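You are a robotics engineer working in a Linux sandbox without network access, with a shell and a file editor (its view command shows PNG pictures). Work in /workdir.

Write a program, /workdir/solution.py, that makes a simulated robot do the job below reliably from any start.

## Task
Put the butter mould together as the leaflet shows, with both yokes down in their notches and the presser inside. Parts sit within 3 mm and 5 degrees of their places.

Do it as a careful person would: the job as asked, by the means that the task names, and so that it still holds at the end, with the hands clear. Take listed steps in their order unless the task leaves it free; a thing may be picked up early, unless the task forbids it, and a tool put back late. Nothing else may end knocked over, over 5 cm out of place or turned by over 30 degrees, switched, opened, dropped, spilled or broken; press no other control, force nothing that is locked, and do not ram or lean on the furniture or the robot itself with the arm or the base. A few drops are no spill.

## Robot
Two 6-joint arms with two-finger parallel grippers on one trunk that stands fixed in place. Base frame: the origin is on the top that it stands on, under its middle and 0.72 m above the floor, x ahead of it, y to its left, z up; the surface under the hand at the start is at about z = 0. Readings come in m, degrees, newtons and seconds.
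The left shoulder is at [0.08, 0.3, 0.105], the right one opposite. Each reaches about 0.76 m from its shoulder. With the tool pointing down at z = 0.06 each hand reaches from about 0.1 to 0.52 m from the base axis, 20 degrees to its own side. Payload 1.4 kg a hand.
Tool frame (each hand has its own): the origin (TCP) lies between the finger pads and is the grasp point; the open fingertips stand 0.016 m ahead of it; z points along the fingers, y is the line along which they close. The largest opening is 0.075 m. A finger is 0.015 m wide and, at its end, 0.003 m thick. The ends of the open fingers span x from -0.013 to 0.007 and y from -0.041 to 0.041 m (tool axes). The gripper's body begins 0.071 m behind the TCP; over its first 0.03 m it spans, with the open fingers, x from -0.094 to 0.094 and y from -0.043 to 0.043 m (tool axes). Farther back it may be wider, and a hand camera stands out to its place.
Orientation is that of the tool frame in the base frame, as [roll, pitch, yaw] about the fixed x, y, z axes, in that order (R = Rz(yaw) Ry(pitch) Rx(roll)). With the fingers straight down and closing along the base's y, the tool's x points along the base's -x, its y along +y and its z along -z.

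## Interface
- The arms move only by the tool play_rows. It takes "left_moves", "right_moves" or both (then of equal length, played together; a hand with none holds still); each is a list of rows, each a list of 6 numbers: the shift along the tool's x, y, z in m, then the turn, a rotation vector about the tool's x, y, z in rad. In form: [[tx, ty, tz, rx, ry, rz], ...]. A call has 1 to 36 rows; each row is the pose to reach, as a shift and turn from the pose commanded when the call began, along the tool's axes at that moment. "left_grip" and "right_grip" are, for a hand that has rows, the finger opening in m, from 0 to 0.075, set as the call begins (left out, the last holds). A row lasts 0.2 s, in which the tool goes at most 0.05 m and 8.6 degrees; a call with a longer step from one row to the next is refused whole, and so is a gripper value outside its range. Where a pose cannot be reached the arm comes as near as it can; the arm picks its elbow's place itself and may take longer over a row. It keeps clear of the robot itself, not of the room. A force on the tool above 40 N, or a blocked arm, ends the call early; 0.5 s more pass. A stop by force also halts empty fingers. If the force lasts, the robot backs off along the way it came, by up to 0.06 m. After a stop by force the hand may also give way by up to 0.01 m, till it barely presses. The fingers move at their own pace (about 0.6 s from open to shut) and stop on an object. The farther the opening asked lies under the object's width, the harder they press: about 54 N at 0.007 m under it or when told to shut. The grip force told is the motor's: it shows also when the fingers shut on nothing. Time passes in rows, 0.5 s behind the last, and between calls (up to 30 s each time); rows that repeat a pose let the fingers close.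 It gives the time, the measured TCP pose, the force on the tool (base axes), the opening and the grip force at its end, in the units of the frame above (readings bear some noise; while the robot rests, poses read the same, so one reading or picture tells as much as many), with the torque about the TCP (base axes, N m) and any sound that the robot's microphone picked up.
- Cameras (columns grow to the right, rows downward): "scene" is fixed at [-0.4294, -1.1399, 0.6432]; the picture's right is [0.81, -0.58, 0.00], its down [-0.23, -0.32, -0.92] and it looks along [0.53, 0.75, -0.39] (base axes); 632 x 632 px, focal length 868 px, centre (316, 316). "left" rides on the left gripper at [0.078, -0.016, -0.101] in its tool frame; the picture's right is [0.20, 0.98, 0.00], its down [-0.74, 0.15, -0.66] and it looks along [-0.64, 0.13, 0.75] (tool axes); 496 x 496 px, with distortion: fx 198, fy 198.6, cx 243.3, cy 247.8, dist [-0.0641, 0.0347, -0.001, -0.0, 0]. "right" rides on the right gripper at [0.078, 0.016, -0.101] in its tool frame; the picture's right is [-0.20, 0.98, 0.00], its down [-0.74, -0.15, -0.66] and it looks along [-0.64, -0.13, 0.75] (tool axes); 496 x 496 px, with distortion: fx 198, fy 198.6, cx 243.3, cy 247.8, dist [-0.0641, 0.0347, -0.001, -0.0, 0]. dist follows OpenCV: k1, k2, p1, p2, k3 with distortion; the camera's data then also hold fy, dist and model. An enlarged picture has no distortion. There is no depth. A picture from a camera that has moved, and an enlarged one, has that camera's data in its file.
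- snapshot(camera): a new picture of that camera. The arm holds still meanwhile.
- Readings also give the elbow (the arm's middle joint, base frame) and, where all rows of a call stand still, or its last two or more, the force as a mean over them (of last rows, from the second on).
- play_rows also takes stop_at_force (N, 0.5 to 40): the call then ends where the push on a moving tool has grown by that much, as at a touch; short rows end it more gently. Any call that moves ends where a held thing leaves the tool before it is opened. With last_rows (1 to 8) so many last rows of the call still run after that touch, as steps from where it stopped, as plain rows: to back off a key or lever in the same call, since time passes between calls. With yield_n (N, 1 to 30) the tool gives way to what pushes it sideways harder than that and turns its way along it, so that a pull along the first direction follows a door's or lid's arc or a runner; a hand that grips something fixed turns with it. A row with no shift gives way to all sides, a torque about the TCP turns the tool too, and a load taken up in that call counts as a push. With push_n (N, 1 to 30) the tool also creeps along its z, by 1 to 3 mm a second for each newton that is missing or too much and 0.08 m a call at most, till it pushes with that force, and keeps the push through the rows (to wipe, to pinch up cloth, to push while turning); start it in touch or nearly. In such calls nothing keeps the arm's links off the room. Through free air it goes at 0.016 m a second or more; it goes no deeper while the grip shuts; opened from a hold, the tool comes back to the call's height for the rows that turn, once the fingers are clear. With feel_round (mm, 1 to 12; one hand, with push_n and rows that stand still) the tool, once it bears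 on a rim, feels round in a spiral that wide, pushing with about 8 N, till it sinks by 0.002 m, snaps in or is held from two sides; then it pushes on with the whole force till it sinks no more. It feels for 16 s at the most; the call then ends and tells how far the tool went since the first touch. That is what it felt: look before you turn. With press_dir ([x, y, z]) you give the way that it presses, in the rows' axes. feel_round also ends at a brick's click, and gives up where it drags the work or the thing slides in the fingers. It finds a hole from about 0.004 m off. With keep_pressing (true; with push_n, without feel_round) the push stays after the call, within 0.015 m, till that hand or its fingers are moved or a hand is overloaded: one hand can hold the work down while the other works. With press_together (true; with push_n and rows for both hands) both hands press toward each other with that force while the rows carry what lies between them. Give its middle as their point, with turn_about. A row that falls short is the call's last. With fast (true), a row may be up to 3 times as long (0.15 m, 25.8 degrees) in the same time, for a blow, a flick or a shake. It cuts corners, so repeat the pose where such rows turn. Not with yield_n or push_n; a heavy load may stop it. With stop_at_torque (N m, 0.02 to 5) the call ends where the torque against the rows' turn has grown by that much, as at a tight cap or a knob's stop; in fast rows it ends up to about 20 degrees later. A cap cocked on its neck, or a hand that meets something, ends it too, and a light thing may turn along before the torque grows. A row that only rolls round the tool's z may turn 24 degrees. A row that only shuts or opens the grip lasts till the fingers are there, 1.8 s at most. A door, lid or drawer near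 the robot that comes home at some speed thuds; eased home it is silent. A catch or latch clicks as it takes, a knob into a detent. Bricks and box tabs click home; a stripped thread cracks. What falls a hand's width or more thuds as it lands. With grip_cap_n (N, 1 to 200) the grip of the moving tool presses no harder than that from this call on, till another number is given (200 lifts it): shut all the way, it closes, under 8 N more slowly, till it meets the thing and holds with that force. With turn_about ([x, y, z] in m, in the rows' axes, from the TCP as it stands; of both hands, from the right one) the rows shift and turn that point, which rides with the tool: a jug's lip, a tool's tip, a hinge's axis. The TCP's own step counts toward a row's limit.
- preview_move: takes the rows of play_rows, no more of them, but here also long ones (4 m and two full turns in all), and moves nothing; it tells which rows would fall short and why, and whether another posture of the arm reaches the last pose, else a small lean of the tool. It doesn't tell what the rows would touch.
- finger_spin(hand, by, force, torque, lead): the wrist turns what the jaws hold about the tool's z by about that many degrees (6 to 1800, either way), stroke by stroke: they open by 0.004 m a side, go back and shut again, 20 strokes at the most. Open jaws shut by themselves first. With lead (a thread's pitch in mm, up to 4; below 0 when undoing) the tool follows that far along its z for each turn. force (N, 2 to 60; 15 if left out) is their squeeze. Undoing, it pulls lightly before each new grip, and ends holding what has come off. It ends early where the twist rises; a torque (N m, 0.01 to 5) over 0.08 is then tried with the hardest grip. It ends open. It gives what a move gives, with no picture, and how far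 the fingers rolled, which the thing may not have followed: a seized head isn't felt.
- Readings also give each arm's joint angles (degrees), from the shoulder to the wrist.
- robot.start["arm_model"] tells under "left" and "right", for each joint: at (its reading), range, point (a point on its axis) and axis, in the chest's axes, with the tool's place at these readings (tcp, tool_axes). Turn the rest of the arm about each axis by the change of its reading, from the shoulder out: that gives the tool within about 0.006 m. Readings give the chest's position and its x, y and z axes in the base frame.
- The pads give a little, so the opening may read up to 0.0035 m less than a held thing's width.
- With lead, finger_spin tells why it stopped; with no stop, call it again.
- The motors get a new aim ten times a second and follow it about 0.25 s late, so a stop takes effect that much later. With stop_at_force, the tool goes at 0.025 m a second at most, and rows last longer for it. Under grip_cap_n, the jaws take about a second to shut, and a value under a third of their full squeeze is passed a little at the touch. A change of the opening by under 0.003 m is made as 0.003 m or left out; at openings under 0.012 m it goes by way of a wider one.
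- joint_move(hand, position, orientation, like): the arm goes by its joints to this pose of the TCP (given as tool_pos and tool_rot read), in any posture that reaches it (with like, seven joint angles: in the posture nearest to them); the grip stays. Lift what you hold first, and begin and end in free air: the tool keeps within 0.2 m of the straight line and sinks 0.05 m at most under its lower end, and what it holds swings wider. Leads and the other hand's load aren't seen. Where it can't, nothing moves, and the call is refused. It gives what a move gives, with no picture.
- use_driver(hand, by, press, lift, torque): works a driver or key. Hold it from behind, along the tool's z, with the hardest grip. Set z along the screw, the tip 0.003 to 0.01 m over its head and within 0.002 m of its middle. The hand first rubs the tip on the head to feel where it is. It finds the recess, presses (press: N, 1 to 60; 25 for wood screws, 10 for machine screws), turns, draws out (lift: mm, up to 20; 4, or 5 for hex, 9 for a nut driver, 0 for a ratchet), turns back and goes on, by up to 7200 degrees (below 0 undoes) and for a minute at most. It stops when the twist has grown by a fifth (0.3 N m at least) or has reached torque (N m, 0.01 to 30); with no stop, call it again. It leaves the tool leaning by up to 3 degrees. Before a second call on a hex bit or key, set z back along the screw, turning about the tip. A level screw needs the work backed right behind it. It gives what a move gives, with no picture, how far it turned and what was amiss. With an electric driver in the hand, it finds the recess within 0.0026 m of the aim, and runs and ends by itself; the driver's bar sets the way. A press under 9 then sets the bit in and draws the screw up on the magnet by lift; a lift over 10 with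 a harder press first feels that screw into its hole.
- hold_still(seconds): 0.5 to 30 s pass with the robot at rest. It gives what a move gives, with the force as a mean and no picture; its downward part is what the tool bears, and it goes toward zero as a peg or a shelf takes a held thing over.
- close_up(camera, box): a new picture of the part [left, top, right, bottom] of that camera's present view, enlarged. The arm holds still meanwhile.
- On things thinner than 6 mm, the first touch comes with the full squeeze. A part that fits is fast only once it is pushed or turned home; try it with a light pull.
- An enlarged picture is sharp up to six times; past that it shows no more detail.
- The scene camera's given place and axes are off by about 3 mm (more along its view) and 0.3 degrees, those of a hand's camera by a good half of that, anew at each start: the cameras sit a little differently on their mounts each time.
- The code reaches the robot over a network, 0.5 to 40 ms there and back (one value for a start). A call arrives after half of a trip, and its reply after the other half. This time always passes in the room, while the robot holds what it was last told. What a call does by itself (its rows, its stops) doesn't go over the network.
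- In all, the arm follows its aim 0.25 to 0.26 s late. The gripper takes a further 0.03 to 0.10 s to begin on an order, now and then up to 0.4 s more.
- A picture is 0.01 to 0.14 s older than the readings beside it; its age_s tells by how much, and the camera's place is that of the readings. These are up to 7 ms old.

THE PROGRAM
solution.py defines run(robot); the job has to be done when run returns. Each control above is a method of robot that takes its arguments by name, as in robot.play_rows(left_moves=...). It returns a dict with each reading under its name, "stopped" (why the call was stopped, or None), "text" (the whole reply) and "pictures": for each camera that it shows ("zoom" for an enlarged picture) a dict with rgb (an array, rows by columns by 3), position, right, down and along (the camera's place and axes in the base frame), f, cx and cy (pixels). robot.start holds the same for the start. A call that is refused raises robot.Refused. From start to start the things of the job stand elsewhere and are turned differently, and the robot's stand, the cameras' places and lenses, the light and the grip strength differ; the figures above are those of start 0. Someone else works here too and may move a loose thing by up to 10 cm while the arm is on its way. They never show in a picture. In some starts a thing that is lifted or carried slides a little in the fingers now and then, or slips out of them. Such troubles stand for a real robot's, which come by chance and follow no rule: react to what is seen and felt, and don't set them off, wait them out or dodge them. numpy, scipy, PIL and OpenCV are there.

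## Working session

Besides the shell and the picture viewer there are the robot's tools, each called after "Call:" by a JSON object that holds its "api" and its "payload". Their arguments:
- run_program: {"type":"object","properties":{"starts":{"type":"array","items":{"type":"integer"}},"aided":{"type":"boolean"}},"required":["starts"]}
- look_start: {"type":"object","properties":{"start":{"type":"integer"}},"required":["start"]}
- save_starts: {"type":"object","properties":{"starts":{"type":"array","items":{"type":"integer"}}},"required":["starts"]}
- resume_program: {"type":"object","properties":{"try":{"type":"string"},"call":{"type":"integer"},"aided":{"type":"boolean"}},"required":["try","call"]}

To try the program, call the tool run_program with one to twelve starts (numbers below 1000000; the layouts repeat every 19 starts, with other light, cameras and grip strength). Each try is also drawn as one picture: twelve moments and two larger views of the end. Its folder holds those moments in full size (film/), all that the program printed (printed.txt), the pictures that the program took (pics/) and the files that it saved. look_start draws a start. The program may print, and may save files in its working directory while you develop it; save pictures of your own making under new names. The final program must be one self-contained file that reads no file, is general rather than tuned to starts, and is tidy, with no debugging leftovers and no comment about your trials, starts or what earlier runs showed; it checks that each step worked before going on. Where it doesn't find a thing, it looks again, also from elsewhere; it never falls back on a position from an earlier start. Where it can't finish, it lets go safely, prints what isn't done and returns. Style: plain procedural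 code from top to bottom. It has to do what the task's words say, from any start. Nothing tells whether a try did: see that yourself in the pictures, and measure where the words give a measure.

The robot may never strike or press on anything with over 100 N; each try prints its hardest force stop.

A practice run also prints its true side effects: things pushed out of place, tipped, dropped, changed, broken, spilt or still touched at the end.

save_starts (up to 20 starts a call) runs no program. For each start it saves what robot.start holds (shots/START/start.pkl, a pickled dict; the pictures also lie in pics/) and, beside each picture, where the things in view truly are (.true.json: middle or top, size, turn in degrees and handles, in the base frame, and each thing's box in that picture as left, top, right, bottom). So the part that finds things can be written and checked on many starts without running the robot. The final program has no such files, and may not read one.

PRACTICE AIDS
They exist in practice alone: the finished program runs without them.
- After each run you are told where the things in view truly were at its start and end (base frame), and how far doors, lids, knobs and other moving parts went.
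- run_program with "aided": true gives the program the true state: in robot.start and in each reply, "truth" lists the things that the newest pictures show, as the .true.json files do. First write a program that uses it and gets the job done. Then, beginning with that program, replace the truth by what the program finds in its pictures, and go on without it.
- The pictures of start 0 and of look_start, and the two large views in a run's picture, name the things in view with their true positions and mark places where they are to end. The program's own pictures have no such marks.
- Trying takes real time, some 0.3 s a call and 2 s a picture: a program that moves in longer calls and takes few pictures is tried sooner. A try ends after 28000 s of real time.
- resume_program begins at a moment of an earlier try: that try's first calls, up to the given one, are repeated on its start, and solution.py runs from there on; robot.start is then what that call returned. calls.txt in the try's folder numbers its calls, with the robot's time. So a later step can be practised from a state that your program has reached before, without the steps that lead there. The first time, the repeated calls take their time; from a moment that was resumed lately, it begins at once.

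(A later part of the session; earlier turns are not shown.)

```bash
cd /workdir; cat src/e_job.py src/f_steps.py
```

```text
# ------------------------------------------------------------------ survey

SOUGHT = ("base", "side rack", "end rack", "leaflet", "presser", "yoke 1", "yoke 2")
STATIONS = ([("scene", 0)] + [(hand, outward) for hand in HANDS for outward in (-50, -15, 25)]
            + [(hand, outward) for hand in HANDS for outward in (-70, -32, 5, 50)])


def raised_joints(arm, outward):
    """The hand high above the bench, swung out to its own side by this many degrees."""
    return np.array([outward * np.sign(arm["foot"][1, 3]), -5, 92, 82, 0, 0]) * DEG


def travel(state, arm, goal, opening=None):
    if not np.isfinite(goal).all():
        raise Setback(f"the {arm['hand']} arm does not reach")
    path = route(state, arm, goal, max(arm["width"], opening or 0))
    glide(state, arm, path, 0.55 if arm["load"] else 0.8, opening)


def swing(state, arm, outward):
    goal = raised_joints(arm, outward)
    if norm(arm["q"] - goal) < 10 * DEG:
        return
    if state["surveyed"]:
        travel(state, arm, goal)
    else:
        glide(state, arm, [np.r_[arm["q"][0], goal[1:]], goal], 0.8)


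def parking(lens, arm):
    """The outward swing, well out of the way, at which the arm hides least of the bench from the scene camera."""
    sights = corners([np.linspace(0.15, 0.5, 8), np.linspace(-0.55, 0.35, 19), [0.03]]) - lens["position"]
    sights /= norm(sights, axis=1, keepdims=True)

    def hidden(outward):
        middles, radii = arm_balls(arm, raised_joints(arm, outward), 0.05)
        return (norm(np.cross(sights[:, None], middles - lens["position"]), axis=2) < radii).any(1).mean()

    return min((70, 85, 100, 110), key=lambda outward: hidden(outward) + outward / 2000)


def park(state, but=None):
    for hand, arm in state["arms"].items():
        if hand != but:
            swing(state, arm, parking(state["lenses"]["scene"], arm))


def go_to(state, arm, tool, opening=None):
    """With the other arm out of the way, take the tool to a pose."""
    park(state, arm["hand"])
    travel(state, arm, motor_joints(state["belief"], arm, tool).clip(JOINT_LOW, JOINT_HIGH), opening)


def visit(state, camera, outward):
    park(state, camera)
    if camera in HANDS:
        swing(state, state["arms"][camera], outward + state["setbacks"] * state["rng"].uniform(-2, 2))
    return look(state, camera)


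def survey(state):
    """Look over the bench afresh, from the scene camera and both hands, till the hands have seen all its things."""
    state.update(belief=new_belief(state["arms"]), lost=set(SOUGHT), trusted={"scene"}, bare=False, covered=False)
    unseen = set(SOUGHT) - {"leaflet"}
    for count, (camera, outward) in enumerate(STATIONS, 1):
        view = visit(state, camera, outward)
        if camera in state["trusted"] - {"scene"}:
            unseen -= view["confirms"]
            note_bench(state, view)
        for name in unseen & view["denies"] & (state["lost"] | set(FIXED)):
            forget(state["belief"], name)
            state["lost"].add(name)
        if camera not in state["trusted"] or "leaflet" in state["lost"]:
            look(state, "scene")
        if count >= 7 and not unseen and "leaflet" not in state["lost"] and state["trusted"] >= set(HANDS):
            state["surveyed"] = True
            return
    raise Setback("the things on the bench were not all found")


def overlook(state, spot):
    """Look down on a spot from one of the sides that a hand can get to."""
    tools = np.array([at(*spot[:2] / MM, 190) @ turn(y=180 + tilt, z=about) @ at(back) for about, tilt, back in
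                      itertools.product(range(0, 360, 30), (-15, 0, 15), (-20, 50))])
    costs = {hand: path_cost(state, arm, tools[:, None], 0.075) + 2 * state["rng"].random(len(tools))
             for hand, arm in state["arms"].items()}
    hand = min(HANDS, key=lambda hand: costs[hand].min())
    if not np.isfinite(costs[hand].min()):
        return look(state, "scene", spot)
    go_to(state, state["arms"][hand], tools[costs[hand].argmin()])
    return look(state, hand)


def seek(state, name):
    """Look for a thing from above where it was last or seems to be, and from all around, till a view bears it out."""
    state["hint"].pop(name, None)
    stations = [None, STATIONS[0], None, None, *STATIONS[1:7], None, None, *STATIONS[7:], None, None]
    for count, station in enumerate(stations):
        if name not in state["lost"]:
            view = overlook(state, state["near"][name])
        elif station:
            view = visit(state, *station)
        elif name in state["hint"]:
            view = overlook(state, state["hint"][name])
            state["hint"].pop(name)
        else:
            view = overlook(state, state["near"][name] + state["rng"].normal(size=3) * min(count, 4) * 15 * MM)
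        if name in view["confirms"]:
            return
    raise Setback(f"{name} is not found")


# ------------------------------------------------- taking and setting down

def slide(state, arm, tools, pace=0.15):
    """Move slowly through these poses of the tool, as far as they are in reach."""
    path = motor_joints(state["belief"], arm, np.array(tools))
    glide(state, arm, [arm["q"], *path[np.isfinite(path).all(1)].clip(JOINT_LOW, JOINT_HIGH)], pace)


def rise(state, arm, height):
    tool = true_tool(state["belief"], arm, arm["q"])
    slide(state, arm, [at(z=height * share) @ tool for share in (0.2, 0.4, 0.7, 1)], 0.2)


def withdraw(state, arm):
    """Take the hand, with what it holds, straight up out of whatever it is in."""
    height = SAFE_HEIGHT - lowest(state, arm, arm["q"])
    if height > 5 * MM:
        relax(state, arm)
        rise(state, arm, height / MM)


def expect(state, arm, names):
    """Look with the hand's camera, if need be also with the scene's, and make sure that these things have not gone."""
    before = standing(state["belief"])
    view = look(state, arm["hand"])
    seen = set(view["confirms"])
    if not seen >= set(names):
        seen |= look(state, "scene", true_tool(state["belief"], arm, arm["q"])[:3, 3])["confirms"]
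    now = standing(state["belief"])
    for name in names:
        if name in now and norm((now[name] - before[name])[:3, 3]) > 20 * MM:
            raise Setback(f"{name} has been moved")
        if name not in seen:
            raise Setback(f"{name} is not seen where it should be")
    return view


def check_lie(state, view, name):
    """Make sure that a part lies the way that is believed; if not, put the belief right."""
    def support(pose):
        trial = copy.deepcopy(state["belief"])
        trial["pose"][name] = pose
        return match(trial, view, [name], state["rng"])[1][name]

    believed = state["belief"]["pose"][name]
    count, share = support(believed)
    for pose in look_alikes(name, believed):
        rests = abs(bottom_of(name, pose) - bottom_of(name, believed)) < 3 * MM
        rival_count, rival_share = support(pose)
        if rests and rival_share > 0.75 and rival_count * (rival_share - 0.6) > count * (share - 0.6) + 12:
            put(state["belief"], name, pose, spread(2, 2, 2, 1, 1, 1))
            raise Setback(f"{name} faces the other way")
    if share < 0.6 and search_tumbled(state, view, name):
        raise Setback(f"{name} lies in another way")


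def pick(state, arm, name, hold):
    """Take a part in this grasp and lift it."""
    arm["thickness"], arm["opening"] = jaws(kind_of(name), hold)

    def tools():
        return descent(name, state["belief"]["pose"][name], hold)

    up = inv(tools()[-1])[:3, 2]
    upright = spin(1, np.arctan2(up[0], up[2]))

    go_to(state, arm, tools()[0], arm["opening"])
    check_lie(state, expect(state, arm, [name]), name)
    settle(state, arm, tools()[0], upright, (2, 2, 6, 1, 2, 1))
    if arm["opening"] - arm["thickness"] < 12 * MM:
        slide(state, arm, tools()[1:3])
        expect(state, arm, [name])
        settle(state, arm, tools()[2], upright, (1, 0.8, 2, 1, 2, 1))
        slide(state, arm, tools()[3:], 0.08)
    else:
        slide(state, arm, tools()[1:])
    if name in look(state, arm["hand"])["denies"]:
        raise Setback(f"{name} is not between the fingers")
    settle(state, arm, tools()[-1], upright, (2, 0.8, 1.5, 0.7, 1.5, 0.7))
    relax(state, arm)
    set_fingers(state, arm, 0)
    if not is_holding(arm):
        set_fingers(state, arm, arm["opening"])
        raise Setback(f"the fingers did not close on {name}")
    pose = inv(true_tool(state["belief"], arm, arm["q"])) @ state["belief"]["pose"][name]
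    doubt = spread(0, 1.5, 0, 0.6, 0, 0.6, inv(pose)) + held_spread(name, pose, 1.2)
    put(state["belief"], name, pose, doubt, arm["hand"])
    arm["load"], arm["tried"] = name, []
    rise(state, arm, 40)
    expect(state, arm, [name])


def take_as_seated(state, name, seat):
    """Believe a part to sit in this place on the base, with the play that it has there."""
    state["seat"][name] = seat
    put(state["belief"], name, seat, spread(0.3, 0.3, 0.2, 2.5 if kind_of(name) == "side" else 0.4, 0.1, 0.2), "base")


def let_go(state, arm, seat=None):
    """Open the hand on a part that stands on the bench or in this place on the base, and rise clear of it."""
    name, belief = arm["load"], state["belief"]
    relax(state, arm)
    if seat is None:
        pose = squared(name, held_pose(state, arm))
        put(belief, name, pose, lying_spread(pose, 3, 3))
    else:
        take_as_seated(state, name, seat)
    arm["load"] = None
    set_fingers(state, arm, arm["opening"])
    if seat is None:
        tool = true_tool(belief, arm, arm["q"])
        slide(state, arm, [tool @ at(z=-back) for back in (10, 20, 35)], 0.2)
    rise(state, arm, RISE[kind_of(name)] if seat is not None else 30)
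    state["lost"].add(name)
    state["near"][name] = standing(belief)[name][:3, 3]
    look(state, arm["hand"])
    look(state, "scene", state["near"][name])


def stand_down(state, arm, onward):
    """Set the part in the hand down on the bench, where one of the onward grasps can take it."""
    name = arm["load"]
    spot = best_spot(state, arm, name, inv(state["belief"]["pose"][name])[None], [0], onward)[2]
    if spot is None:
        raise Setback(f"there is no room to set {name} down")

    def tools():
        return approach(kind_of(name), spot @ inv(state["belief"]["pose"][name]))

    go_to(state, arm, tools()[1])
    if name not in look(state, arm["hand"])["confirms"]:
        look(state, "scene", spot[:3, 3])
    slide(state, arm, [tools()[2], at(z=8) @ tools()[3]])
    underside = state["belief"]["pose"][name] @ inv(spot) @ at(*spot[:2, 3] / MM)
    settle(state, arm, at(z=8) @ tools()[3], underside, (5, 5, 4, 0.7, 0.7, 4))
    slide(state, arm, [at(z=-6) @ tools()[3]], 0.07)
    let_go(state, arm)


def nudge(state, name):
    """Push a part that no grasp gets at out into the open."""
    arm, tools = choose_push(state, name)
    if arm is None:
        state["lost"].add(name)
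        raise Setback(f"there is no way to get at {name}")
    go_to(state, arm, tools[0], 0)
    expect(state, arm, [name])
    slide(state, arm, tools[1:3])
    settle(state, arm, tools[2], np.eye(4), (4, 4, 2, 5, 5, 5))
    state["near"][name] = tools[-1, :3, 3] * [1, 1, 0]
    forget(state["belief"], name)
    state["lost"].add(name)
    slide(state, arm, tools[3:], 0.12)


# ----------------------------------------------------------------- fitting

def seat_error(pose, seat):
    """How far a part in the base's frame is from a place: mm at its middle, and degrees."""
    middle = at(z=30)
    error = twist_of(inv(seat @ middle) @ pose @ middle)
    return error[:3] / MM, error[3:] / DEG


def lead_along(state, arm, poses, forces):
    """Lead the part in the hand through these poses in the robot's frame, pressing it down with these forces."""
    held = state["belief"]["pose"][arm["load"]]
    path = motor_joints(state["belief"], arm, poses @ inv(held))
    if not np.isfinite(path).all():
        raise Setback(f"the {arm['hand']} arm does not reach")
    play(state, arm, leading(arm, path + [force * pressing(arm, q, held) for q, force in zip(path, forces)]))


def look_at_fit(state, arm):
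    """Look at the mould after the part in the hand has been pushing against it."""
    belief = state["belief"]
    widen(belief, "base", lying_spread(belief["pose"]["base"], 4, 2))
    for side in seated(state, "side"):
        take_as_seated(state, side, state["seat"][side])
    look(state, arm["hand"])
    look(state, "scene", held_pose(state, arm)[:3, 3])


def leans(state, seat):
    """How many degrees the sides lean outward: the one ahead of a place across the mould, and the one behind it."""
    poses = [inv(seat) @ state["belief"]["pose"][side] for side in seated(state, "side")]
    ahead, behind = sorted(poses, key=lambda pose: -pose[0, 3])
    return ahead[0, 2] / DEG, -behind[0, 2] / DEG


def find_housings(state, arm, seat):
    """Wag each edge of the end in the hand along its side, midway between the two, till both have closed on it."""
    aside = 0
    for sweep in (3, 3, 4, 4, 5, 5, None):
        look_at_fit(state, arm)
        ahead, behind = leans(state, seat)
        if ahead + behind < 1.3:
            return
        if sweep is None:
            raise Setback(f"{arm['load']} has not found both housings")
        # A side that leans as far as it can is wedged in its groove, and tells nothing of where the middle is.
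        aside = np.clip(aside - 0.5 * (ahead * (ahead < 4.3) - behind * (behind < 4.3)), -2.5, 2.5)
        wagging = [at(aside + s * 33.4, 0, 52) @ turn(z=sweep * np.sin(phase)) @ at(-s * 33.4)
                   for s in BOTH for phase in np.linspace(0, 2 * np.pi, 17)[1:]]
        lead_along(state, arm, state["belief"]["pose"]["base"] @ seat @ wagging, np.zeros(len(wagging)))


def press_home(state, arm, floor):
    """Lower the part in the hand straight down from where it is, and rock it gently at the bottom."""
    start = held_pose(state, arm)
    for _ in range(6):
        top = held_pose(state, arm)[2, 3]
        if top < floor + 8 * MM:
            break
        heights = np.linspace(top, max(top - 20 * MM, floor + 3 * MM), 7)[1:]
        lead_along(state, arm, np.array([levelled(held_pose(state, arm), z) for z in heights]), np.linspace(0, 1, 6))
        if held_pose(state, arm)[2, 3] > top - 2 * MM or norm((held_pose(state, arm) - start)[:2, 3]) > 8 * MM:
            break
    pose = held_pose(state, arm)
    rocking = [turn(1.5 * np.sin(a), 1.5 * np.sin(a + 1.6) * (0 < a < 6)) for a in np.linspace(0, 2 * np.pi, 9)]
    lead_along(state, arm, levelled(pose, max(floor, pose[2, 3] - 8 * MM)) @ rocking, np.linspace(3, 8, 9))
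    relax(state, arm)


def held_firmly(state, arm):
    """Whether the grasp will do for fitting. A presser that has slid to the fingertips rolls between them."""
    return arm["load"] != "presser" or inv(state["belief"]["pose"]["presser"])[2, 3] < KNOB[2, 1]


def fit(state, arm, seat, same, mirror):
    """Lead the part in the hand along its way into its place, and make sure that it is down in it."""
    name = arm["load"]
    kind = kind_of(name)
    start = seat @ way_of(kind, mirror)[0][0] @ same
    point = same @ at(*np.multiply(WAYS[kind][0], (*mirror, 1)))
    above = max(SAFE_HEIGHT - start[2, 3] - 10 * MM, 0) / MM

    def hovering(height=0):
        return at(z=height) @ state["belief"]["pose"]["base"] @ start @ inv(state["belief"]["pose"][name])

    go_to(state, arm, hovering(above))
    if above:
        expect(state, arm, ["base", name])
        slide(state, arm, [hovering(above * share) for share in (0.7, 0.4, 0.2, 0)], 0.2)
    expect(state, arm, ["base", name])
    look(state, "scene", held_pose(state, arm)[:3, 3])
    for _ in range(3):
        before = arm["q"]
        error = settle(state, arm, hovering(), state["belief"]["pose"][name] @ point, (1.5, 1, 3, 1, 0.7, 0.4))
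        if norm(arm["q"] - before) < 1.5 * DEG:
            break
        expect(state, arm, ["base", name])
    if error > 3:
        raise Setback(f"{name} could not be lined up")
    if not held_firmly(state, arm):
        raise Setback(f"{name} has slid in the fingers")
    poses, forces = way_of(kind, mirror, True)
    lead_along(state, arm, state["belief"]["pose"]["base"] @ seat @ poses @ same, forces)
    if kind == "end":
        find_housings(state, arm, seat @ same)
    press_home(state, arm, seat[2, 3])
    look_at_fit(state, arm)
    shift, lean = seat_error(inv(state["belief"]["pose"]["base"]) @ held_pose(state, arm), seat @ same)
    if "base" in state["lost"] or norm(shift[:2]) > 5 or abs(shift[2]) > 5 or abs(lean[1]) > 3:
        raise Setback(f"{name} did not go home")


def deliver(state, arm):
    """Put the part in the hand into its place; or stand it down for a new grasp, at the latest after two tries."""
    name = arm["load"]
    if len(arm["tried"]) < 2 and held_firmly(state, arm):
        choices, costs = fitting_costs(state, arm, name, inv(state["belief"]["pose"][name])[None], 15)
        costs = costs[:, 0] + [2 * arm["tried"].count(index) for index in range(len(choices))]
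        if kind_of(name) == "yoke":
            # The first leg draws its side upright; the second needs its side to be so already.
            costs += [0.4 * max(leans(state, seat)[mirror[0] > 0], 0) for seat, _, mirror in choices]
        if np.isfinite(costs.min()):
            arm["tried"].append(costs.argmin())
            seat, same, mirror = choices[costs.argmin()]
            fit(state, arm, seat, same, mirror)
            let_go(state, arm, seat @ same)
            return
    stand_down(state, arm, onward_costs(state, name))


# ----------------------------------------------------------------- the job

def missing(state):
    """The parts that are not in their places, in the leaflet's order."""
    return [name for kind in SEATS for name in THINGS if kind_of(name) == kind and name not in seated(state, kind)]


def check_seated(state, name):
    """Look for a part that was not seen after it was let go; if no view shows it in its place, take it to be loose."""
    try:
        seek(state, name)
    except Setback:
        put(state["belief"], name, standing(state["belief"])[name], spread(2, 2, 5, 2, 2, 2))
        raise


def inspect(state):
    """Look down on the finished mould. If that raises no doubt, take the hands away and give True."""
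    view = overlook(state, state["belief"]["pose"]["base"][:3, 3])
    state["lost"] |= view["denies"] & {"yoke 1", "yoke 2", "presser"} - view["confirms"]
    if "base" not in view["confirms"] or state["lost"]:
        return False
    park(state)
    return True


def go_on(state):
    """Take the next step from how things stand. True when there is none left."""
    for arm in state["arms"].values():
        withdraw(state, arm)
    if not state["surveyed"]:
        survey(state)
    names = missing(state)
    names = [name for name in names if kind_of(name) == kind_of(names[0])]
    busy = [arm for arm in state["arms"].values() if arm["load"]]
    unseen = [name for kind in SEATS for name in seated(state, kind) if name in state["lost"]]
    fallen = [name for name in THINGS if name not in state["belief"]["pose"]]
    if fallen or "base" in state["lost"]:
        seek(state, [*fallen, "base"][0])
    elif names and not busy and state["lost"] >= set(names):
        seek(state, names[0])
    elif unseen:
        check_seated(state, unseen[0])
    elif busy and busy[0]["load"] in names:
        deliver(state, busy[0])
    elif busy:
        stand_down(state, busy[0], onward_costs(state, busy[0]["load"]))
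    elif names:
        names = [name for name in names if name not in state["lost"]]
        choice = choose_grasp(state, names)
        if choice:
            pick(state, *choice)
        else:
            nudge(state, names[0])
    else:
        return inspect(state)
    return False


def new_state(robot):
    arms = {hand: new_arm(robot.start, hand) for hand in HANDS}
    state = {"robot": robot, "arms": arms, "belief": new_belief(arms), "rng": np.random.default_rng(0),
             "lenses": robot.start["pictures"], "surveyed": False, "near": {}, "hint": {}, "seat": {},
             "tried": [], "setbacks": 0}
    for arm in arms.values():
        anchor(state, arm)
    return state


def work(state):
    """Go on step by step, till all is done or setbacks keep coming without any gain."""
    fewest = len(THINGS)
    for _ in range(140):
        try:
            if go_on(state):
                return True
        except Exception as trouble:
            print(f"Setback: {trouble}")
            state["setbacks"] += 1
        if len(missing(state)) < fewest:
            fewest, state["setbacks"] = len(missing(state)), 0
        if state["setbacks"] > 11:
            break
    return False


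def put_away(state, arm):
    """Stand what the hand holds on the bench; failing that, lower it where it is till it touches, and let go."""
    try:
        withdraw(state, arm)
        stand_down(state, arm, {arm["hand"]: grasps(kind_of(arm["load"]))[1]})
    except Exception:
        if arm["load"]:
            points = moved(held_pose(state, arm), shape_of(arm["load"])["skin"])
            rise(state, arm, (lookup(relief(state["belief"]), relief_cells(points)) - points[:, 2]).max() / MM)
            let_go(state, arm)


def give_up(state):
    """Leave the bench safely, with empty hands."""
    for arm in state["arms"].values():
        try:
            if arm["load"]:
                put_away(state, arm)
            withdraw(state, arm)
            park(state, *set(HANDS) - {arm["hand"]})
        except Exception as trouble:
            print(f"Setback: {trouble}")


def run(robot):
    state = new_state(robot)
    if work(state):
        print("The mould is put together.")
    else:
        give_up(state)
        print("Not done:", ", ".join(missing(state)) or "the last check of the mould")
```

```bash
cd /workdir; cat src/c_motion.py; cat dev/debug.py; ls runs | tail -15; cat runs/053_start5010/printed.txt; cat runs/053_start5010/calls.txt | sed -n 25,70p
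```

```text
# ------------------------------------------------------------------ motion
# An arm's "q" is what its joints read and its "aim" what they are told. A
# joint only moves once its aim leads it by its friction's worth.

FRICTION = np.array([0.38, 1.4, 0.85, 0.62, 0.75, 0.6]) * DEG
STIFFNESS = np.array([80, 80, 80, 10, 10, 10])


def tool_reading(reply, hand):
    return at(*np.divide(reply[hand + "_tool_pos"], MM)) @ turn(*reply[hand + "_tool_rot"])


def take_readings(arm, reply):
    arm["q"] = joints_for(arm, tool_reading(reply, arm["hand"]))
    arm["width"] = reply[arm["hand"] + "_grip_width"]


def new_arm(start, hand):
    foot = np.array(start["arm_model"][hand]["point"][0]) * [1, 1, 0] + start["chest position"]
    arm = {"hand": hand, "foot": at(*foot / MM), "load": None,
           "lag": {1: FRICTION.copy(), -1: FRICTION.copy()},
           "mount": inv(tool_reading(start, hand)) @ camera_pose(start["pictures"][hand])}
    take_readings(arm, start)
    arm["pictured"] = arm["q"]
    return arm


def anchor(state, arm):
    """Aim the arm at the pose that it has, so that its aim is known."""
    arm["aim"] = arm["q"].clip(JOINT_LOW, JOINT_HIGH)
    tool = tool_at(arm, arm["aim"])
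    angles = Rotation.from_matrix(tool[:3, :3]).as_euler("xyz", degrees=True)
    take_readings(arm, state["robot"].joint_move(hand=arm["hand"], position=tool[:3, 3].tolist(),
                                                 orientation=angles.tolist()))


def stepped(arm, path, pace):
    """A path of joint angles after its first, in steps no longer than this share of a row's limit."""
    steps = []
    for a, b in zip(path[:-1], path[1:]):
        tools = tool_at(arm, np.linspace(a, b, 9))
        twists = 8 * twist_of(inv(tools[:-1]) @ tools[1:])
        rows = max(norm(twists[:, :3], axis=1).max() / 0.047, norm(twists[:, 3:], axis=1).max() / (8 * DEG))
        steps += list(np.linspace(a, b, int(rows / pace) + 2)[1:])
    return np.array(steps)


def is_holding(arm):
    """Whether the fingers stand as far apart as what they took is thick."""
    return abs(arm["width"] + MM - arm["thickness"]) < 4 * MM


def held_pose(state, arm):
    """Where the part in the hand is, in the robot's frame."""
    return true_tool(state["belief"], arm, arm["q"]) @ state["belief"]["pose"][arm["load"]]


def play(state, arm, aims, opening=None):
    """Send the aim through these joint angles, a row each."""
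    hand = arm["hand"]
    aims = stepped(arm, [arm["aim"], *np.clip(aims, JOINT_LOW, JOINT_HIGH)], 1)
    grip = {} if opening is None else {hand + "_grip": float(opening)}
    for first in range(0, len(aims), 36):
        part = aims[first:first + 36]
        rows = twist_of(inv(tool_at(arm, arm["aim"])) @ tool_at(arm, part))
        reply = state["robot"].play_rows(**{hand + "_moves": rows.tolist()}, **grip)
        arm["aim"] = part[-1]
        take_readings(arm, reply)
        if reply["stopped"] or "short" in reply["text"]:
            # A stop changes the aim of the idle arm too.
            for each in state["arms"].values():
                take_readings(each, reply)
                anchor(state, each)
        name = arm["load"]
        if name and not is_holding(arm):
            state["near"][name] = held_pose(state, arm)[:3, 3]
            forget(state["belief"], name)
            state["lost"].add(name)
            arm["load"] = None
            raise Setback(f"{name} has left the fingers")
        if reply["stopped"]:
            raise Setback(f"the {hand} arm was stopped: {reply['stopped']}")


def leading(arm, path):
    """The aims that take the joints along a path in spite of their friction."""
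    way = (np.diff([arm["q"], *path], axis=0) / (0.04 * DEG)).clip(-1, 1)
    return path + way * np.where(way > 0, arm["lag"][1], arm["lag"][-1])


def glide(state, arm, path, pace, opening=None):
    """Move through free air along a path of joint angles, and learn how far the joints trail their aim."""
    path = stepped(arm, [arm["q"], *path], pace)
    aims = leading(arm, path)
    play(state, arm, [*aims, aims[-1]], opening)
    stretch = path[-1] - path[max(len(path) - 4, 0)]
    for way, lag in arm["lag"].items():
        moving = (way * stretch > 1.2 * DEG) & (way * (aims[-1] - path[-1]) > 0)
        lag += 0.3 * moving * ((way * (arm["aim"] - arm["q"])).clip(0, 2.2 * FRICTION) - lag)


def settle(state, arm, tool, point, tolerance):
    """Bring the tool to a pose by small moves of the joints that are worth it.

    The tolerance holds for a frame that is fixed to the tool. Gives the error that is left there, in tolerances.
    """
    tolerance = np.array(tolerance) * ([MM] * 3 + [DEG] * 3)
    for moves_left in range(4, -1, -1):
        error = twist_of(inv(true_tool(state["belief"], arm, arm["q"]) @ point) @ tool @ point) / tolerance
        if np.abs(error).max() < 1 or not moves_left:
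            break
        slope = jacobian(arm, arm["q"], point) / tolerance[:, None]
        scatter = (norm(slope, axis=0) * 0.22 * FRICTION) ** 2
        room = JOINT_LOW - arm["q"], JOINT_HIGH - arm["q"]
        options = []
        for moving in itertools.product((0, 1), repeat=6):
            change = (np.linalg.lstsq(slope * moving, error, rcond=None)[0] * moving).clip(*room)
            options.append((norm(slope @ change - error) ** 2 + scatter @ moving, tuple(change)))
        change = np.array(min(options)[1])
        if not change.any():
            break
        aim = leading(arm, [arm["q"] + change])[0]
        play(state, arm, [*np.linspace(arm["aim"], aim, 4)[1:], aim])
    return np.abs(error).max()


def set_fingers(state, arm, opening):
    play(state, arm, [arm["aim"]] * 4, opening)


def relax(state, arm):
    """Take the strain off what the hand holds or touches."""
    play(state, arm, np.linspace(arm["aim"], arm["q"], 4)[1:])


def pressing(arm, q, point):
    """How far the joints have to be led for each newton that a point fixed to the tool presses down."""
    return -(tool_at(arm, q) @ point)[2, :3] @ jacobian(arm, q, point)[:3] / STIFFNESS


def frame_around(state, camera, spot):
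    """The part of a camera's picture that shows the surroundings of a spot, or else all of it."""
    lens, arm = state["lenses"][camera], state["arms"].get(camera)
    size = np.array(lens["rgb"].shape[1::-1])
    if spot is not None:
        pose = true_tool(state["belief"], arm, arm["q"]) @ arm["mount"] if arm else camera_pose(lens)
        x, y, depth = moved(inv(pose), spot[None])[0]
        half = min(0.16 * lens["f"] / max(depth, 0.01), size.min() / 2)
        middle = (np.array([x, y]) * lens["f"] / max(depth, 0.01) + [lens["cx"], lens["cy"]]).clip(half, size - half)
        return [int(v) for v in (*middle - half, *middle + half)]
    return [0, 0, int(size[0]), int(size[1])]


def look(state, camera, spot=None):
    """Take a picture into the belief, allowing for what may have changed since the last one."""
    belief = state["belief"]
    picture = state["robot"].close_up(camera=camera, box=frame_around(state, camera, spot))["pictures"]["zoom"]
    for hand, arm in state["arms"].items():
        kept = np.exp(-0.05 - norm(arm["q"] - arm["pictured"]) / (60 * DEG))
        belief["slack"][hand] *= kept
        fade(belief, (hand, "slack"), kept, SLACK)
        arm["pictured"] = arm["q"]
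    for name, pose in belief["pose"].items():
        if belief["on"][name] in HANDS:
            widen(belief, name, held_spread(name, pose, 0.2))
        elif name in seated(state, "side"):
            widen(belief, name, spread(0, 0, 0, 0.3, 0, 0))
        elif belief["on"][name] is None and name not in FIXED:
            widen(belief, name, lying_spread(pose, 0.3, 0.2))
    view = make_view(belief, camera, picture, state["arms"])
    update(state, view)
    # In the mould the presser's plate lies in shadow, so its knob has to show that it is there.
    if seated(state, "presser") and tone_share(state["belief"], view, "presser", KNOB) > 0.75:
        view["confirms"].add("presser")
    loose = [name for name in THINGS if state["belief"]["on"].get(name) is None]
    state["lost"] = (state["lost"] | view["denies"] & set(loose) - set(FIXED)) - view["confirms"]
    for name, pose in standing(state["belief"]).items():
        if name not in state["lost"]:
            state["near"][name] = (pose @ shape_of(name)["middle"])[:3, 3]
    for name in loose:
        search = search_tumbled if state["surveyed"] and name != "base" else search_upright
        if name in state["lost"] and camera in state["trusted"] and search(state, view, name):
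            state["lost"].remove(name)
            state["near"][name] = (state["belief"]["pose"][name] @ shape_of(name)["middle"])[:3, 3]
    return view


# ===== development patch =====
import time as _time, pickle as _pickle, builtins as _b
np.set_printoptions(precision=1, suppress=True, linewidth=200)
exec(open('/workdir/dev/overlay.py').read())
_n = [0]; _calls = [0]
def log(*a):
    with open('log.txt', 'a') as f: _b.print(*a, file=f)
def print(*a):
    _b.print('[%d]' % _calls[0], *a); log('>>>', '[%d]' % _calls[0], *a)
class _Counted:
    def __init__(s, r): s.r = r; s.start = r.start; s.Refused = r.Refused; s.truth = None; s.places = {}
    def __getattr__(s, k):
        f = getattr(s.r, k)
        def g(**kw):
            _calls[0] += 1; r = f(**kw); s.reply = r
            if r.get('truth'): s.truth = r['truth']
            odd = [l[:160] for l in r['text'].split('\n') if 'short' in l or 'thud' in l or 'sound' in l.lower()]
            if r.get('stopped') or odd: print('  !!', k, r.get('stopped'), odd[:2])
            return r
        return g
_new_state = new_state
def new_state(robot): return _new_state(_Counted(robot))
_update = update
def update(state, view):
    _pickle.dump(({k: v for k, v in state.items() if k in ('belief', 'rng', 'surveyed', 'arms', 'lost', 'trusted')}, view['camera'], _calls[0], state['robot'].truth), open('u%03d.pkl' % (_n[0] + 1), 'wb'))
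    return _update(state, view)
_KIND = (('base', 'base'), ('side', 'side'), (' end', 'end'), ('yoke', 'yoke'), ('press', 'presser'))
def truth_errors(state):
    b = state['belief']; P = standing(b); out = []; E = []
    for a in state['arms'].values():
        if a['load']: P[a['load']] = held_pose(state, a)
    for t in state['robot'].truth or []:
        k = [k for key, k in _KIND if key in t['name']]
        if not k: continue
        c = [(moved(T, shape_of(n)['bounds'].mean(1)[None])[0] - t['centre'], n) for n, T in P.items() if kind_of(n) == k[0]]
        if c:
            e, n = min(c, key=lambda x: norm(x[0])); E.append((n, e, np.array(t['centre']), t['tilt']))
    E = [x for x in E if x[0] not in state['lost']]
    if not E: return ''
    near = [e for n, e, c, _ in E if n == 'base' and norm(e) < .012] or [np.median([e for n, e, c, _ in E], 0)]
    for n, e, c, tilt in E:
        d = e - near[0] * [1, 1, 0]
        if b['on'][n] in HANDS: d = d @ P[n][:3, :3]
        if norm(d) > (.0025 if b['on'][n] else .009): out.append('%s%s' % (n.replace(' ', ''), (d * 1e3).round().astype(int)))
        bt = np.degrees(np.arccos(P[n][2, 2].clip(-1, 1)))
        if abs(tilt - bt) > 2 or tilt > 1 and b['on'][n] == 'base': out.append('%s-tilt%d/%d' % (n.replace(' ', ''), tilt, round(bt)))
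    return ' ERR ' + ' '.join(out) if out else ''
_look = look
def look(state, camera, *a):
    t = _time.time(); view = _look(state, camera, *a); _n[0] += 1
    rgb = (view['colours'] - 12).clip(0, 255).astype('u1')
    cv2.imwrite('v%03d.jpg' % _n[0], overlay(state['belief'], view, rgb, 1.6 if rgb.shape[0] < 560 else 1.25))
    log('  look', _n[0], 'c%d' % _calls[0], camera, ' '.join('%s:%d/%.2f' % (k.replace(' ', ''), *v) for k, v in view['seen'].items() if v[0] > 15 and (v[1] < .6 or k == 'base' or state['belief']['on'].get(k) in HANDS)),
        'LOST %s' % sorted(state['lost']) if state['lost'] else '', truth_errors(state) if state['surveyed'] else '')
    return view
def dump(state, name):
    _pickle.dump({k: v for k, v in state.items() if k != 'robot'}, open(name + '.pkl', 'wb'))
def undump(robot, path):
    state = _pickle.load(open(path, 'rb')); state['robot'] = _Counted(robot)
    state.setdefault('lost', set()); state.setdefault('hint', {}); state.setdefault('near', {}); state.setdefault('tried', []); state.setdefault('setbacks', 0)
    for a in state['arms'].values(): a.setdefault('tried', [])
    return state
_seat = [None]
def rep(state, arm, tag):
    if not _seat[0] or not arm['load']: return
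    seat, same, (sx, sy) = _seat[0]; p = at(*np.multiply(WAYS[kind_of(arm['load'])][0], (sx, sy, 1)))
    e = twist_of(inv(state['belief']['pose']['base'] @ seat @ p) @ held_pose(state, arm) @ same @ p) * (sx, sy, 1, sy, sx, sx * sy)
    log('     ', tag, e[:3] * 1e3, np.degrees(e[3:]), 'F', state['robot'].reply.get(arm['hand'] + '_wrist_force', ''))
_fit = fit
def fit(state, arm, seat, same, mirror):
    dump(state, 'fit%03d' % _calls[0]); log(' fit', arm['load'], 'call', _calls[0], arm['hand'], mirror, 'hold', inv(state['belief']['pose'][arm['load']])[:3, 3] * 1e3)
    _seat[0] = (seat, same, mirror); b0 = state['belief']['pose']['base']
    try: _fit(state, arm, seat, same, mirror)
    finally:
        rep(state, arm, 'end')
        e = twist_of(inv(b0) @ state['belief']['pose']['base']); log('  base moved', e[:2] * 1e3, '%.1f' % np.degrees(e[5]), 'q', np.degrees(arm['q']).round())
        _seat[0] = None
_lead_along = lead_along
STEPWISE = False
def lead_along(state, arm, poses, forces):
    k = kind_of(arm['load'])
    if len(poses) == sum(s[7] for s in WAYS[k][2]) and np.ptp(poses[:, 2, 3]) > .005:
        rep(state, arm, 'hover')
        if STEPWISE:
            held = state["belief"]["pose"][arm["load"]]; i = 0
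            path = motor_joints(state["belief"], arm, poses @ inv(held))
            aims = leading(arm, path + np.array([force * pressing(arm, q, held) for q, force in zip(path, forces)]))
            for st in WAYS[k][2][1:]:
                play(state, arm, aims[i:i + st[7]]); i += st[7]; rep(state, arm, st[:7])
            return
    _lead_along(state, arm, poses, forces); rep(state, arm, 'led')
def _timed(f):
    def g(*a, **k):
        t = _time.time(); r = f(*a, **k)
        if _time.time() - t > 3: log('  (%s %.1fs)' % (f.__name__, _time.time() - t))
        return r
    return g
choose_grasp = _timed(choose_grasp); route = _timed(route); best_spot = _timed(best_spot); search_upright = _timed(search_upright)
_settle = settle
def settle(state, arm, tool, point, tol):
    r = _settle(state, arm, tool, point, tol)
    e = twist_of(inv(true_tool(state["belief"], arm, arm["q"]) @ point) @ tool @ point)
    if r > 1.5: log('  settle', e[:3] * 1e3, np.degrees(e[3:]))
    return r
_go_on = go_on
def go_on(state):
    dump(state, 'st%03d' % _calls[0])
    try: return _go_on(state)
    except Setback: raise
    except Exception:
        import traceback; print('BUG', traceback.format_exc()); raise
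_pick = pick
def pick(state, arm, name, hold):
    log('TAKE', name, arm['hand'], 'call', _calls[0], hold[:3, 3] * 1e3, hold[:3, 2]); return _pick(state, arm, name, hold)
_stand_down = stand_down
def stand_down(state, arm, *a):
    log('STAND', arm['load'], 'call', _calls[0]); return _stand_down(state, arm, *a)
_leans = leans
def leans(state, seat):
    r = _leans(state, seat)
    if _seat[0]: log('      leans %.1f %.1f' % r)
    return r
_update2 = update
def update(state, view):
    before = dict(state['belief']['pose']); _update2(state, view)
    for n, p in before.items():
        d = twist_of(inv(p) @ state['belief']['pose'][n]) * [1e3, 1e3, 1e3, 57, 57, 57]
        if state['surveyed'] and (norm(d[:3]) > (2.8 if state['belief']['on'][n] else 7) or abs(d[4:]).max() > 3): log('   SHIFTED', n, 'held' if state['belief']['on'][n] in HANDS else '', d)
_search = search_tumbled
def search_tumbled(state, view, name, *a):
    t = _time.time(); r = _search(state, view, name, *a)
    if r:
        p = state['belief']['pose'][name]; log('   FOUND', name, (p @ shape_of(name)['middle'])[:3, 3] * 1e3, 'up', p[2, :3] * 10, '%.1fs' % (_time.time() - t))
    else: log('   sought', name, 'near', state['near'][name] * 1e3, '%.1fs' % (_time.time() - t))
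    return r
_nudge = nudge
def nudge(state, name):
    log('NUDGE', name, 'call', _calls[0]); return _nudge(state, name)
052_start4003
052_start4004
052_start4005
053_start5001
053_start5002
053_start5003
053_start5004
053_start5005
053_start5006
053_start5007
053_start5008
053_start5009
053_start5010
053_start5011
053_start5012
Setback: side 2 has left the fingers
Setback: side 2 is not found
Setback: side 2 is not found
Setback: side 2 is not found
Setback: side 2 is not found
Setback: side 2 is not found
Setback: side 2 is not found
Setback: side 2 is not found
Setback: side 2 is not found
Setback: side 2 is not found
Setback: side 2 is not found
Setback: side 2 is not found
Not done: side 1, side 2, end 1, end 2, yoke 1, yoke 2, presser
25 61.2 s play_rows
26 62.3 s play_rows
27 63.9 s play_rows
28 66.0 s play_rows
29 66.0 s close_up
30 68.9 s play_rows
31 72.9 s play_rows
32 77.2 s play_rows
33 77.2 s close_up
34 80.5 s play_rows
35 80.5 s close_up
36 80.8 s close_up
37 83.3 s play_rows
38 84.6 s play_rows
39 85.9 s play_rows
40 87.3 s play_rows
41 89.3 s play_rows
42 90.0 s joint_move
43 90.7 s joint_move
44 91.8 s play_rows
45 93.6 s play_rows
46 100.2 s play_rows
47 105.8 s play_rows
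48 105.8 s close_up
49 117.0 s play_rows
50 117.0 s close_up
51 125.9 s play_rows
52 125.9 s close_up
53 134.3 s play_rows
54 138.9 s play_rows
55 138.9 s close_up
56 148.2 s play_rows
57 154.4 s play_rows
58 154.4 s close_up
59 158.6 s play_rows
60 158.6 s close_up
61 163.0 s play_rows
62 163.1 s close_up
63 168.3 s play_rows
64 173.3 s play_rows
65 173.3 s close_up
66 180.2 s play_rows
67 180.2 s close_up
68 188.5 s play_rows
69 188.5 s close_up
70 192.4 s play_rows
```

```bash
cd /workdir; for f in dev/x_drops.py dev/x_dropstop.py dev/x_recover.py dev/x_resume.py dev/x_miss.py dev/lib.py dev/build.sh dev/lg.sh dev/tr.sh dev/sheet.py dev/measure.py; do echo "### $f"; cat $f; done; ls runs/053_start5010 runs/053_start5010/pics | head -30
```

```text
### dev/x_drops.py


# ===== forced drops (practice only) =====
import os as _os
_seed = int(abs(_time.time() * 1000)) % 100000
_drng = np.random.default_rng(_seed)
DROP_KINDS = eval(open('/workdir/dev/dropkinds').read())
_todrop = {k: 1 for k in DROP_KINDS}
_skip = {k: int(_drng.integers(0, 1 if k == 'presser' else 2)) for k in DROP_KINDS}
_play = play
_drop_at = [None]
def play(state, arm, aims, opening=None):
    if _drop_at[0] is not None and arm['load']:
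        k = min(_drop_at[0], len(aims) - 3); _drop_at[0] = None
        _play(state, arm, aims[:k])
        p = held_pose(state, arm); log('DROP', arm['load'], 'at', p[:3, 3] * 1e3, 'call', _calls[0])
        state['robot'].play_rows(**{arm['hand'] + '_moves': [[0] * 6] * 3, arm['hand'] + '_grip': min(arm['thickness'] + .006, .075)})
        try: _play(state, arm, [arm['aim']] * 4, 0)
        finally: dump(state, 'drop%03d' % _calls[0])
        return
    return _play(state, arm, aims, opening)
_travel = travel
def travel(state, arm, goal, opening=None):
    k = arm['load'] and kind_of(arm['load'])
    if k and _todrop.get(k):
        if _skip[k]: _skip[k] -= 1
        else: _todrop[k] -= 1; _drop_at[0] = int(_drng.integers(3, 12))
    try: _travel(state, arm, goal, opening)
    finally: _drop_at[0] = None
### dev/x_dropstop.py


_go_on2 = go_on
def go_on(state):
    try: return _go_on2(state)
    except Setback as e:
        if 'left the fingers' not in str(e): raise
        print('DROP', e); dump(state, 'drop%03d' % _calls[0])
        for h in HANDS: look(state, h)
        park(state); look(state, 'scene')
        for t in state['robot'].truth or []:
            if t['tilt'] > 8: print(t['name'], t['centre'], t['tilt'], t['yaw'])
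        return True
### dev/x_recover.py


def run(robot):
    import glob as _g
    p = tool_reading(robot.start, 'left')[:3, 3], tool_reading(robot.start, 'right')[:3, 3]
    best = None
    for f in _g.glob('/workdir/runs/*/drop*.pkl'):
        s = _pickle.load(open(f, 'rb')); d = sum(norm(tool_at(s['arms'][h], s['arms'][h]['q'])[:3, 3] - x) for h, x in zip(HANDS, p))
        if best is None or d < best[0]: best = d, f
    print(best); state = undump(robot, best[1])
    names = [n for n in state['lost'] if n not in state['near']] or list(state['lost'])
    for n in names:
        if n in state['belief']['pose']: state['near'][n] = state['belief']['pose'][n][:3, 3]; forget(state['belief'], n)
    name = names[0]
    for step in range(14):
        try:
            for arm in state['arms'].values(): withdraw(state, arm)
            dump(state, 'st%03d' % _calls[0])
            busy = [a for a in state['arms'].values() if a['load']]
            if name in state['lost'] or step == 0: seek(state, name)
            elif busy: stand_down(state, busy[0], onward_costs(state, name))
            elif state['belief']['pose'][name][2, 2] > 0.98: print('UPRIGHT'); break
            else:
                c = choose_grasp(state, [name]); pick(state, *c) if c else nudge(state, name)
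        except (Setback, robot.Refused) as e:
            print('Setback', e); state['setbacks'] += 1
            if state['setbacks'] > 4: break
    for arm in state['arms'].values(): withdraw(state, arm)
    park(state); look(state, 'scene')
    for t in state['robot'].truth or []:
        if kind_of(name)[:5] in t['name'].split()[-1]: print(t['name'], t['centre'], t['tilt'])
### dev/x_resume.py


def run(robot):
    state = undump(robot, '/workdir/runs/' + open('/workdir/dev/resume_from').read().strip() + '.pkl'); state['setbacks'] = 0
    for a in state['arms'].values(): log('resume offset', (tool_at(a, a['q']) - tool_reading(robot.start, a['hand']))[:3, 3] * 1e3)
    print('done' if work(state) else 'NOT DONE')
### dev/x_miss.py


# ===== forced misses (practice only) =====
_missed = {}
_way_of = way_of
_fit2 = fit
_MISS = {'yoke': (2, lambda sx, sy: at(7 * sx, 0, 0)), 'side': (1, lambda sx, sy: at(25 * sx, 0, 0)), 'end': (0, None), 'presser': (0, None)}
def fit(state, arm, seat, same, mirror):
    global way_of
    k = kind_of(arm['load']); n, err = _MISS[k]
    if _missed.get(k, 0) < n:
        _missed[k] = _missed.get(k, 0) + 1; log('FORCED MISS', k)
        way_of = lambda kind, m, every=False: (lambda p, f: (err(*m) @ p, f))(*_way_of(kind, m, every))
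    try: return _fit2(state, arm, seat, same, mirror)
    finally: way_of = _way_of
### dev/lib.py
import glob,pickle,json,sys,os,time
src=''.join(open(f).read() for f in sorted(glob.glob('/workdir/src/*.py')))
exec(compile(src,'src','exec'))
np.set_printoptions(precision=2,suppress=True,linewidth=200)
def overlay(belief,view,rgb,scale=2,names=None):
    im=cv2.resize(np.ascontiguousarray(rgb[:,:,::-1]),None,fx=scale,fy=scale,interpolation=cv2.INTER_CUBIC)
    m=cv2.resize(view['open'].astype('u1'),None,fx=scale,fy=scale); cv2.drawContours(im,cv2.findContours(m,cv2.RETR_LIST,cv2.CHAIN_APPROX_NONE)[0],-1,(255,80,0),1)
    e=visible_edges(belief,view,names or list(in_camera(belief,view)[0]))
    if len(e['name']):
        px,nr,_=linearise(belief,view,e); off,cl=nearest_ridges(view,e,px,nr,2)
        for u,o,c in zip(px,off,cl): cv2.circle(im,tuple(np.round(((u+.5)*scale-.5)*4).astype(int)),4,(0,255,0) if abs(o)<1 and c>.5 else (0,0,255),-1,cv2.LINE_AA,2)
    return im
def truth_poses(truth):
    B={}; n={}
    for t in truth:
        c=t['centre']; nm=t['name']; a=t['yaw']
        for key,k,z,da in(('base','base',0,0),('side','side',8,0),(' end','end',8,90),('yoke','yoke',0,90),('press','presser',0,0),('leaf','leaflet',0,0)):
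            if key in nm: B.setdefault(k,[]).append(at(c[0]*1e3,c[1]*1e3,z)@turn(z=a+da))
    return B
from PIL import Image
def load_look(run,n,offset=0):
    st,cam,call,truth=pickle.load(open('/workdir/runs/%s/u%03d.pkl'%(run,n),'rb'))
    fs=sorted(glob.glob('/workdir/runs/%s/pics/*_zoom.png'%run))
    f=sorted(fs,key=lambda x:int(os.path.basename(x).split('_')[0]))[n-1]
    pic=json.load(open(f[:-4]+'.json')); pic['rgb']=np.array(Image.open(f).convert('RGB'))
    st.setdefault('lost',set()); st.setdefault('hint',{})
    return st,cam,pic,truth
### dev/build.sh
#!/bin/sh
# usage: build.sh [extra files]  -> solution.py
cd /workdir; cat src/*.py "$@" > solution.py; python3 -m py_compile solution.py && wc -l solution.py
### dev/lg.sh
#!/bin/sh
# lg.sh run : condensed log
grep -v " led \| hover " /workdir/runs/$1/log.txt | sed 's/ F .*//; s/ERR *$//' | awk '/^  look/ && !/ERR|LOST|SHIFT/ {next} {print}' | cut -c1-${2:-140}
### dev/tr.sh
#!/bin/sh
cd /workdir
for d in runs/$1_*; do echo $d; grep -h TRIAL $d/log.txt | grep -v " ok" | sed 's/TRIAL //' | tr -s ' '; done
cat runs/$1_*/log.txt | grep TRIAL | awk '{n[$2]++; if($NF=="ok")k[$2]++; for(i=1;i<NF;i++) if($i=="base"){b[$2]+=$(i+1); if($(i+1)>m[$2])m[$2]=$(i+1)}} END{for(x in n)print x,k[x]"/"n[x],"base mean",b[x]/n[x],"max",m[x]}'
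### dev/sheet.py
import sys
from PIL import Image, ImageDraw
run=sys.argv[1]; cols=int(sys.argv[2]); W=int(sys.argv[3]); ids=sys.argv[4:]
im=Image.new('RGB',(W*cols,W*((len(ids)+cols-1)//cols)))
    f=f'/workdir/runs/{run}/{i}.jpg' if i[0]=='v' else f'/workdir/runs/{run}/pics/{int(i):03d}_zoom.png'
    a=Image.open(f).convert('RGB').resize((W,W))
    ImageDraw.Draw(a).text((4,4),str(i),fill=(255,255,0))
    im.paste(a,(k%cols*W,k//cols*W))
im.save('/tmp/sheet.png')
### dev/measure.py
import sys,numpy as np
# one line a try: start, then x y z yaw of base, side, end, yoke, side, end, yoke, presser (mm, degrees)
for l in sys.stdin:
    v=np.array(l.split(),float); P=v[1:].reshape(8,4); b=P[0]; a=np.radians(b[3]); R=np.array([[np.cos(a),np.sin(a)],[-np.sin(a),np.cos(a)]])
    want=[(0,36,50),(60,0,50),(78,0,76)]*2+[(0,0,72)]
    loc=(P[1:,:2]-b[:2])@R.T
    e=np.c_[np.abs(loc),P[1:,2]]-want; yaw=np.abs((P[1:,3]-b[3]+90)%180-90)
    opposite=all(loc[i]@loc[i+3]<0 for i in range(3))
    inward=all((abs((P[1+i,3]-b[3]+180)%360-180)<90)==(loc[i,1]>0) for i in (0,3))
    print(int(v[0]),'worst %.1f mm, %d deg'%(np.linalg.norm(e,axis=1).max(),yaw.max()),'opposite',opposite,'housings inward',inward)
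runs/053_start5010:
calls.txt
film
film.png
pics
printed.txt
solution.py

runs/053_start5010/pics:
000_left.json
000_left.png
000_right.json
000_right.png
000_scene.json
000_scene.png
006_zoom.json
006_zoom.png
009_zoom.json
009_zoom.png
011_zoom.json
011_zoom.png
014_zoom.json
014_zoom.png
018_zoom.json
018_zoom.png
020_zoom.json
020_zoom.png
023_zoom.json
023_zoom.png
027_zoom.json
```

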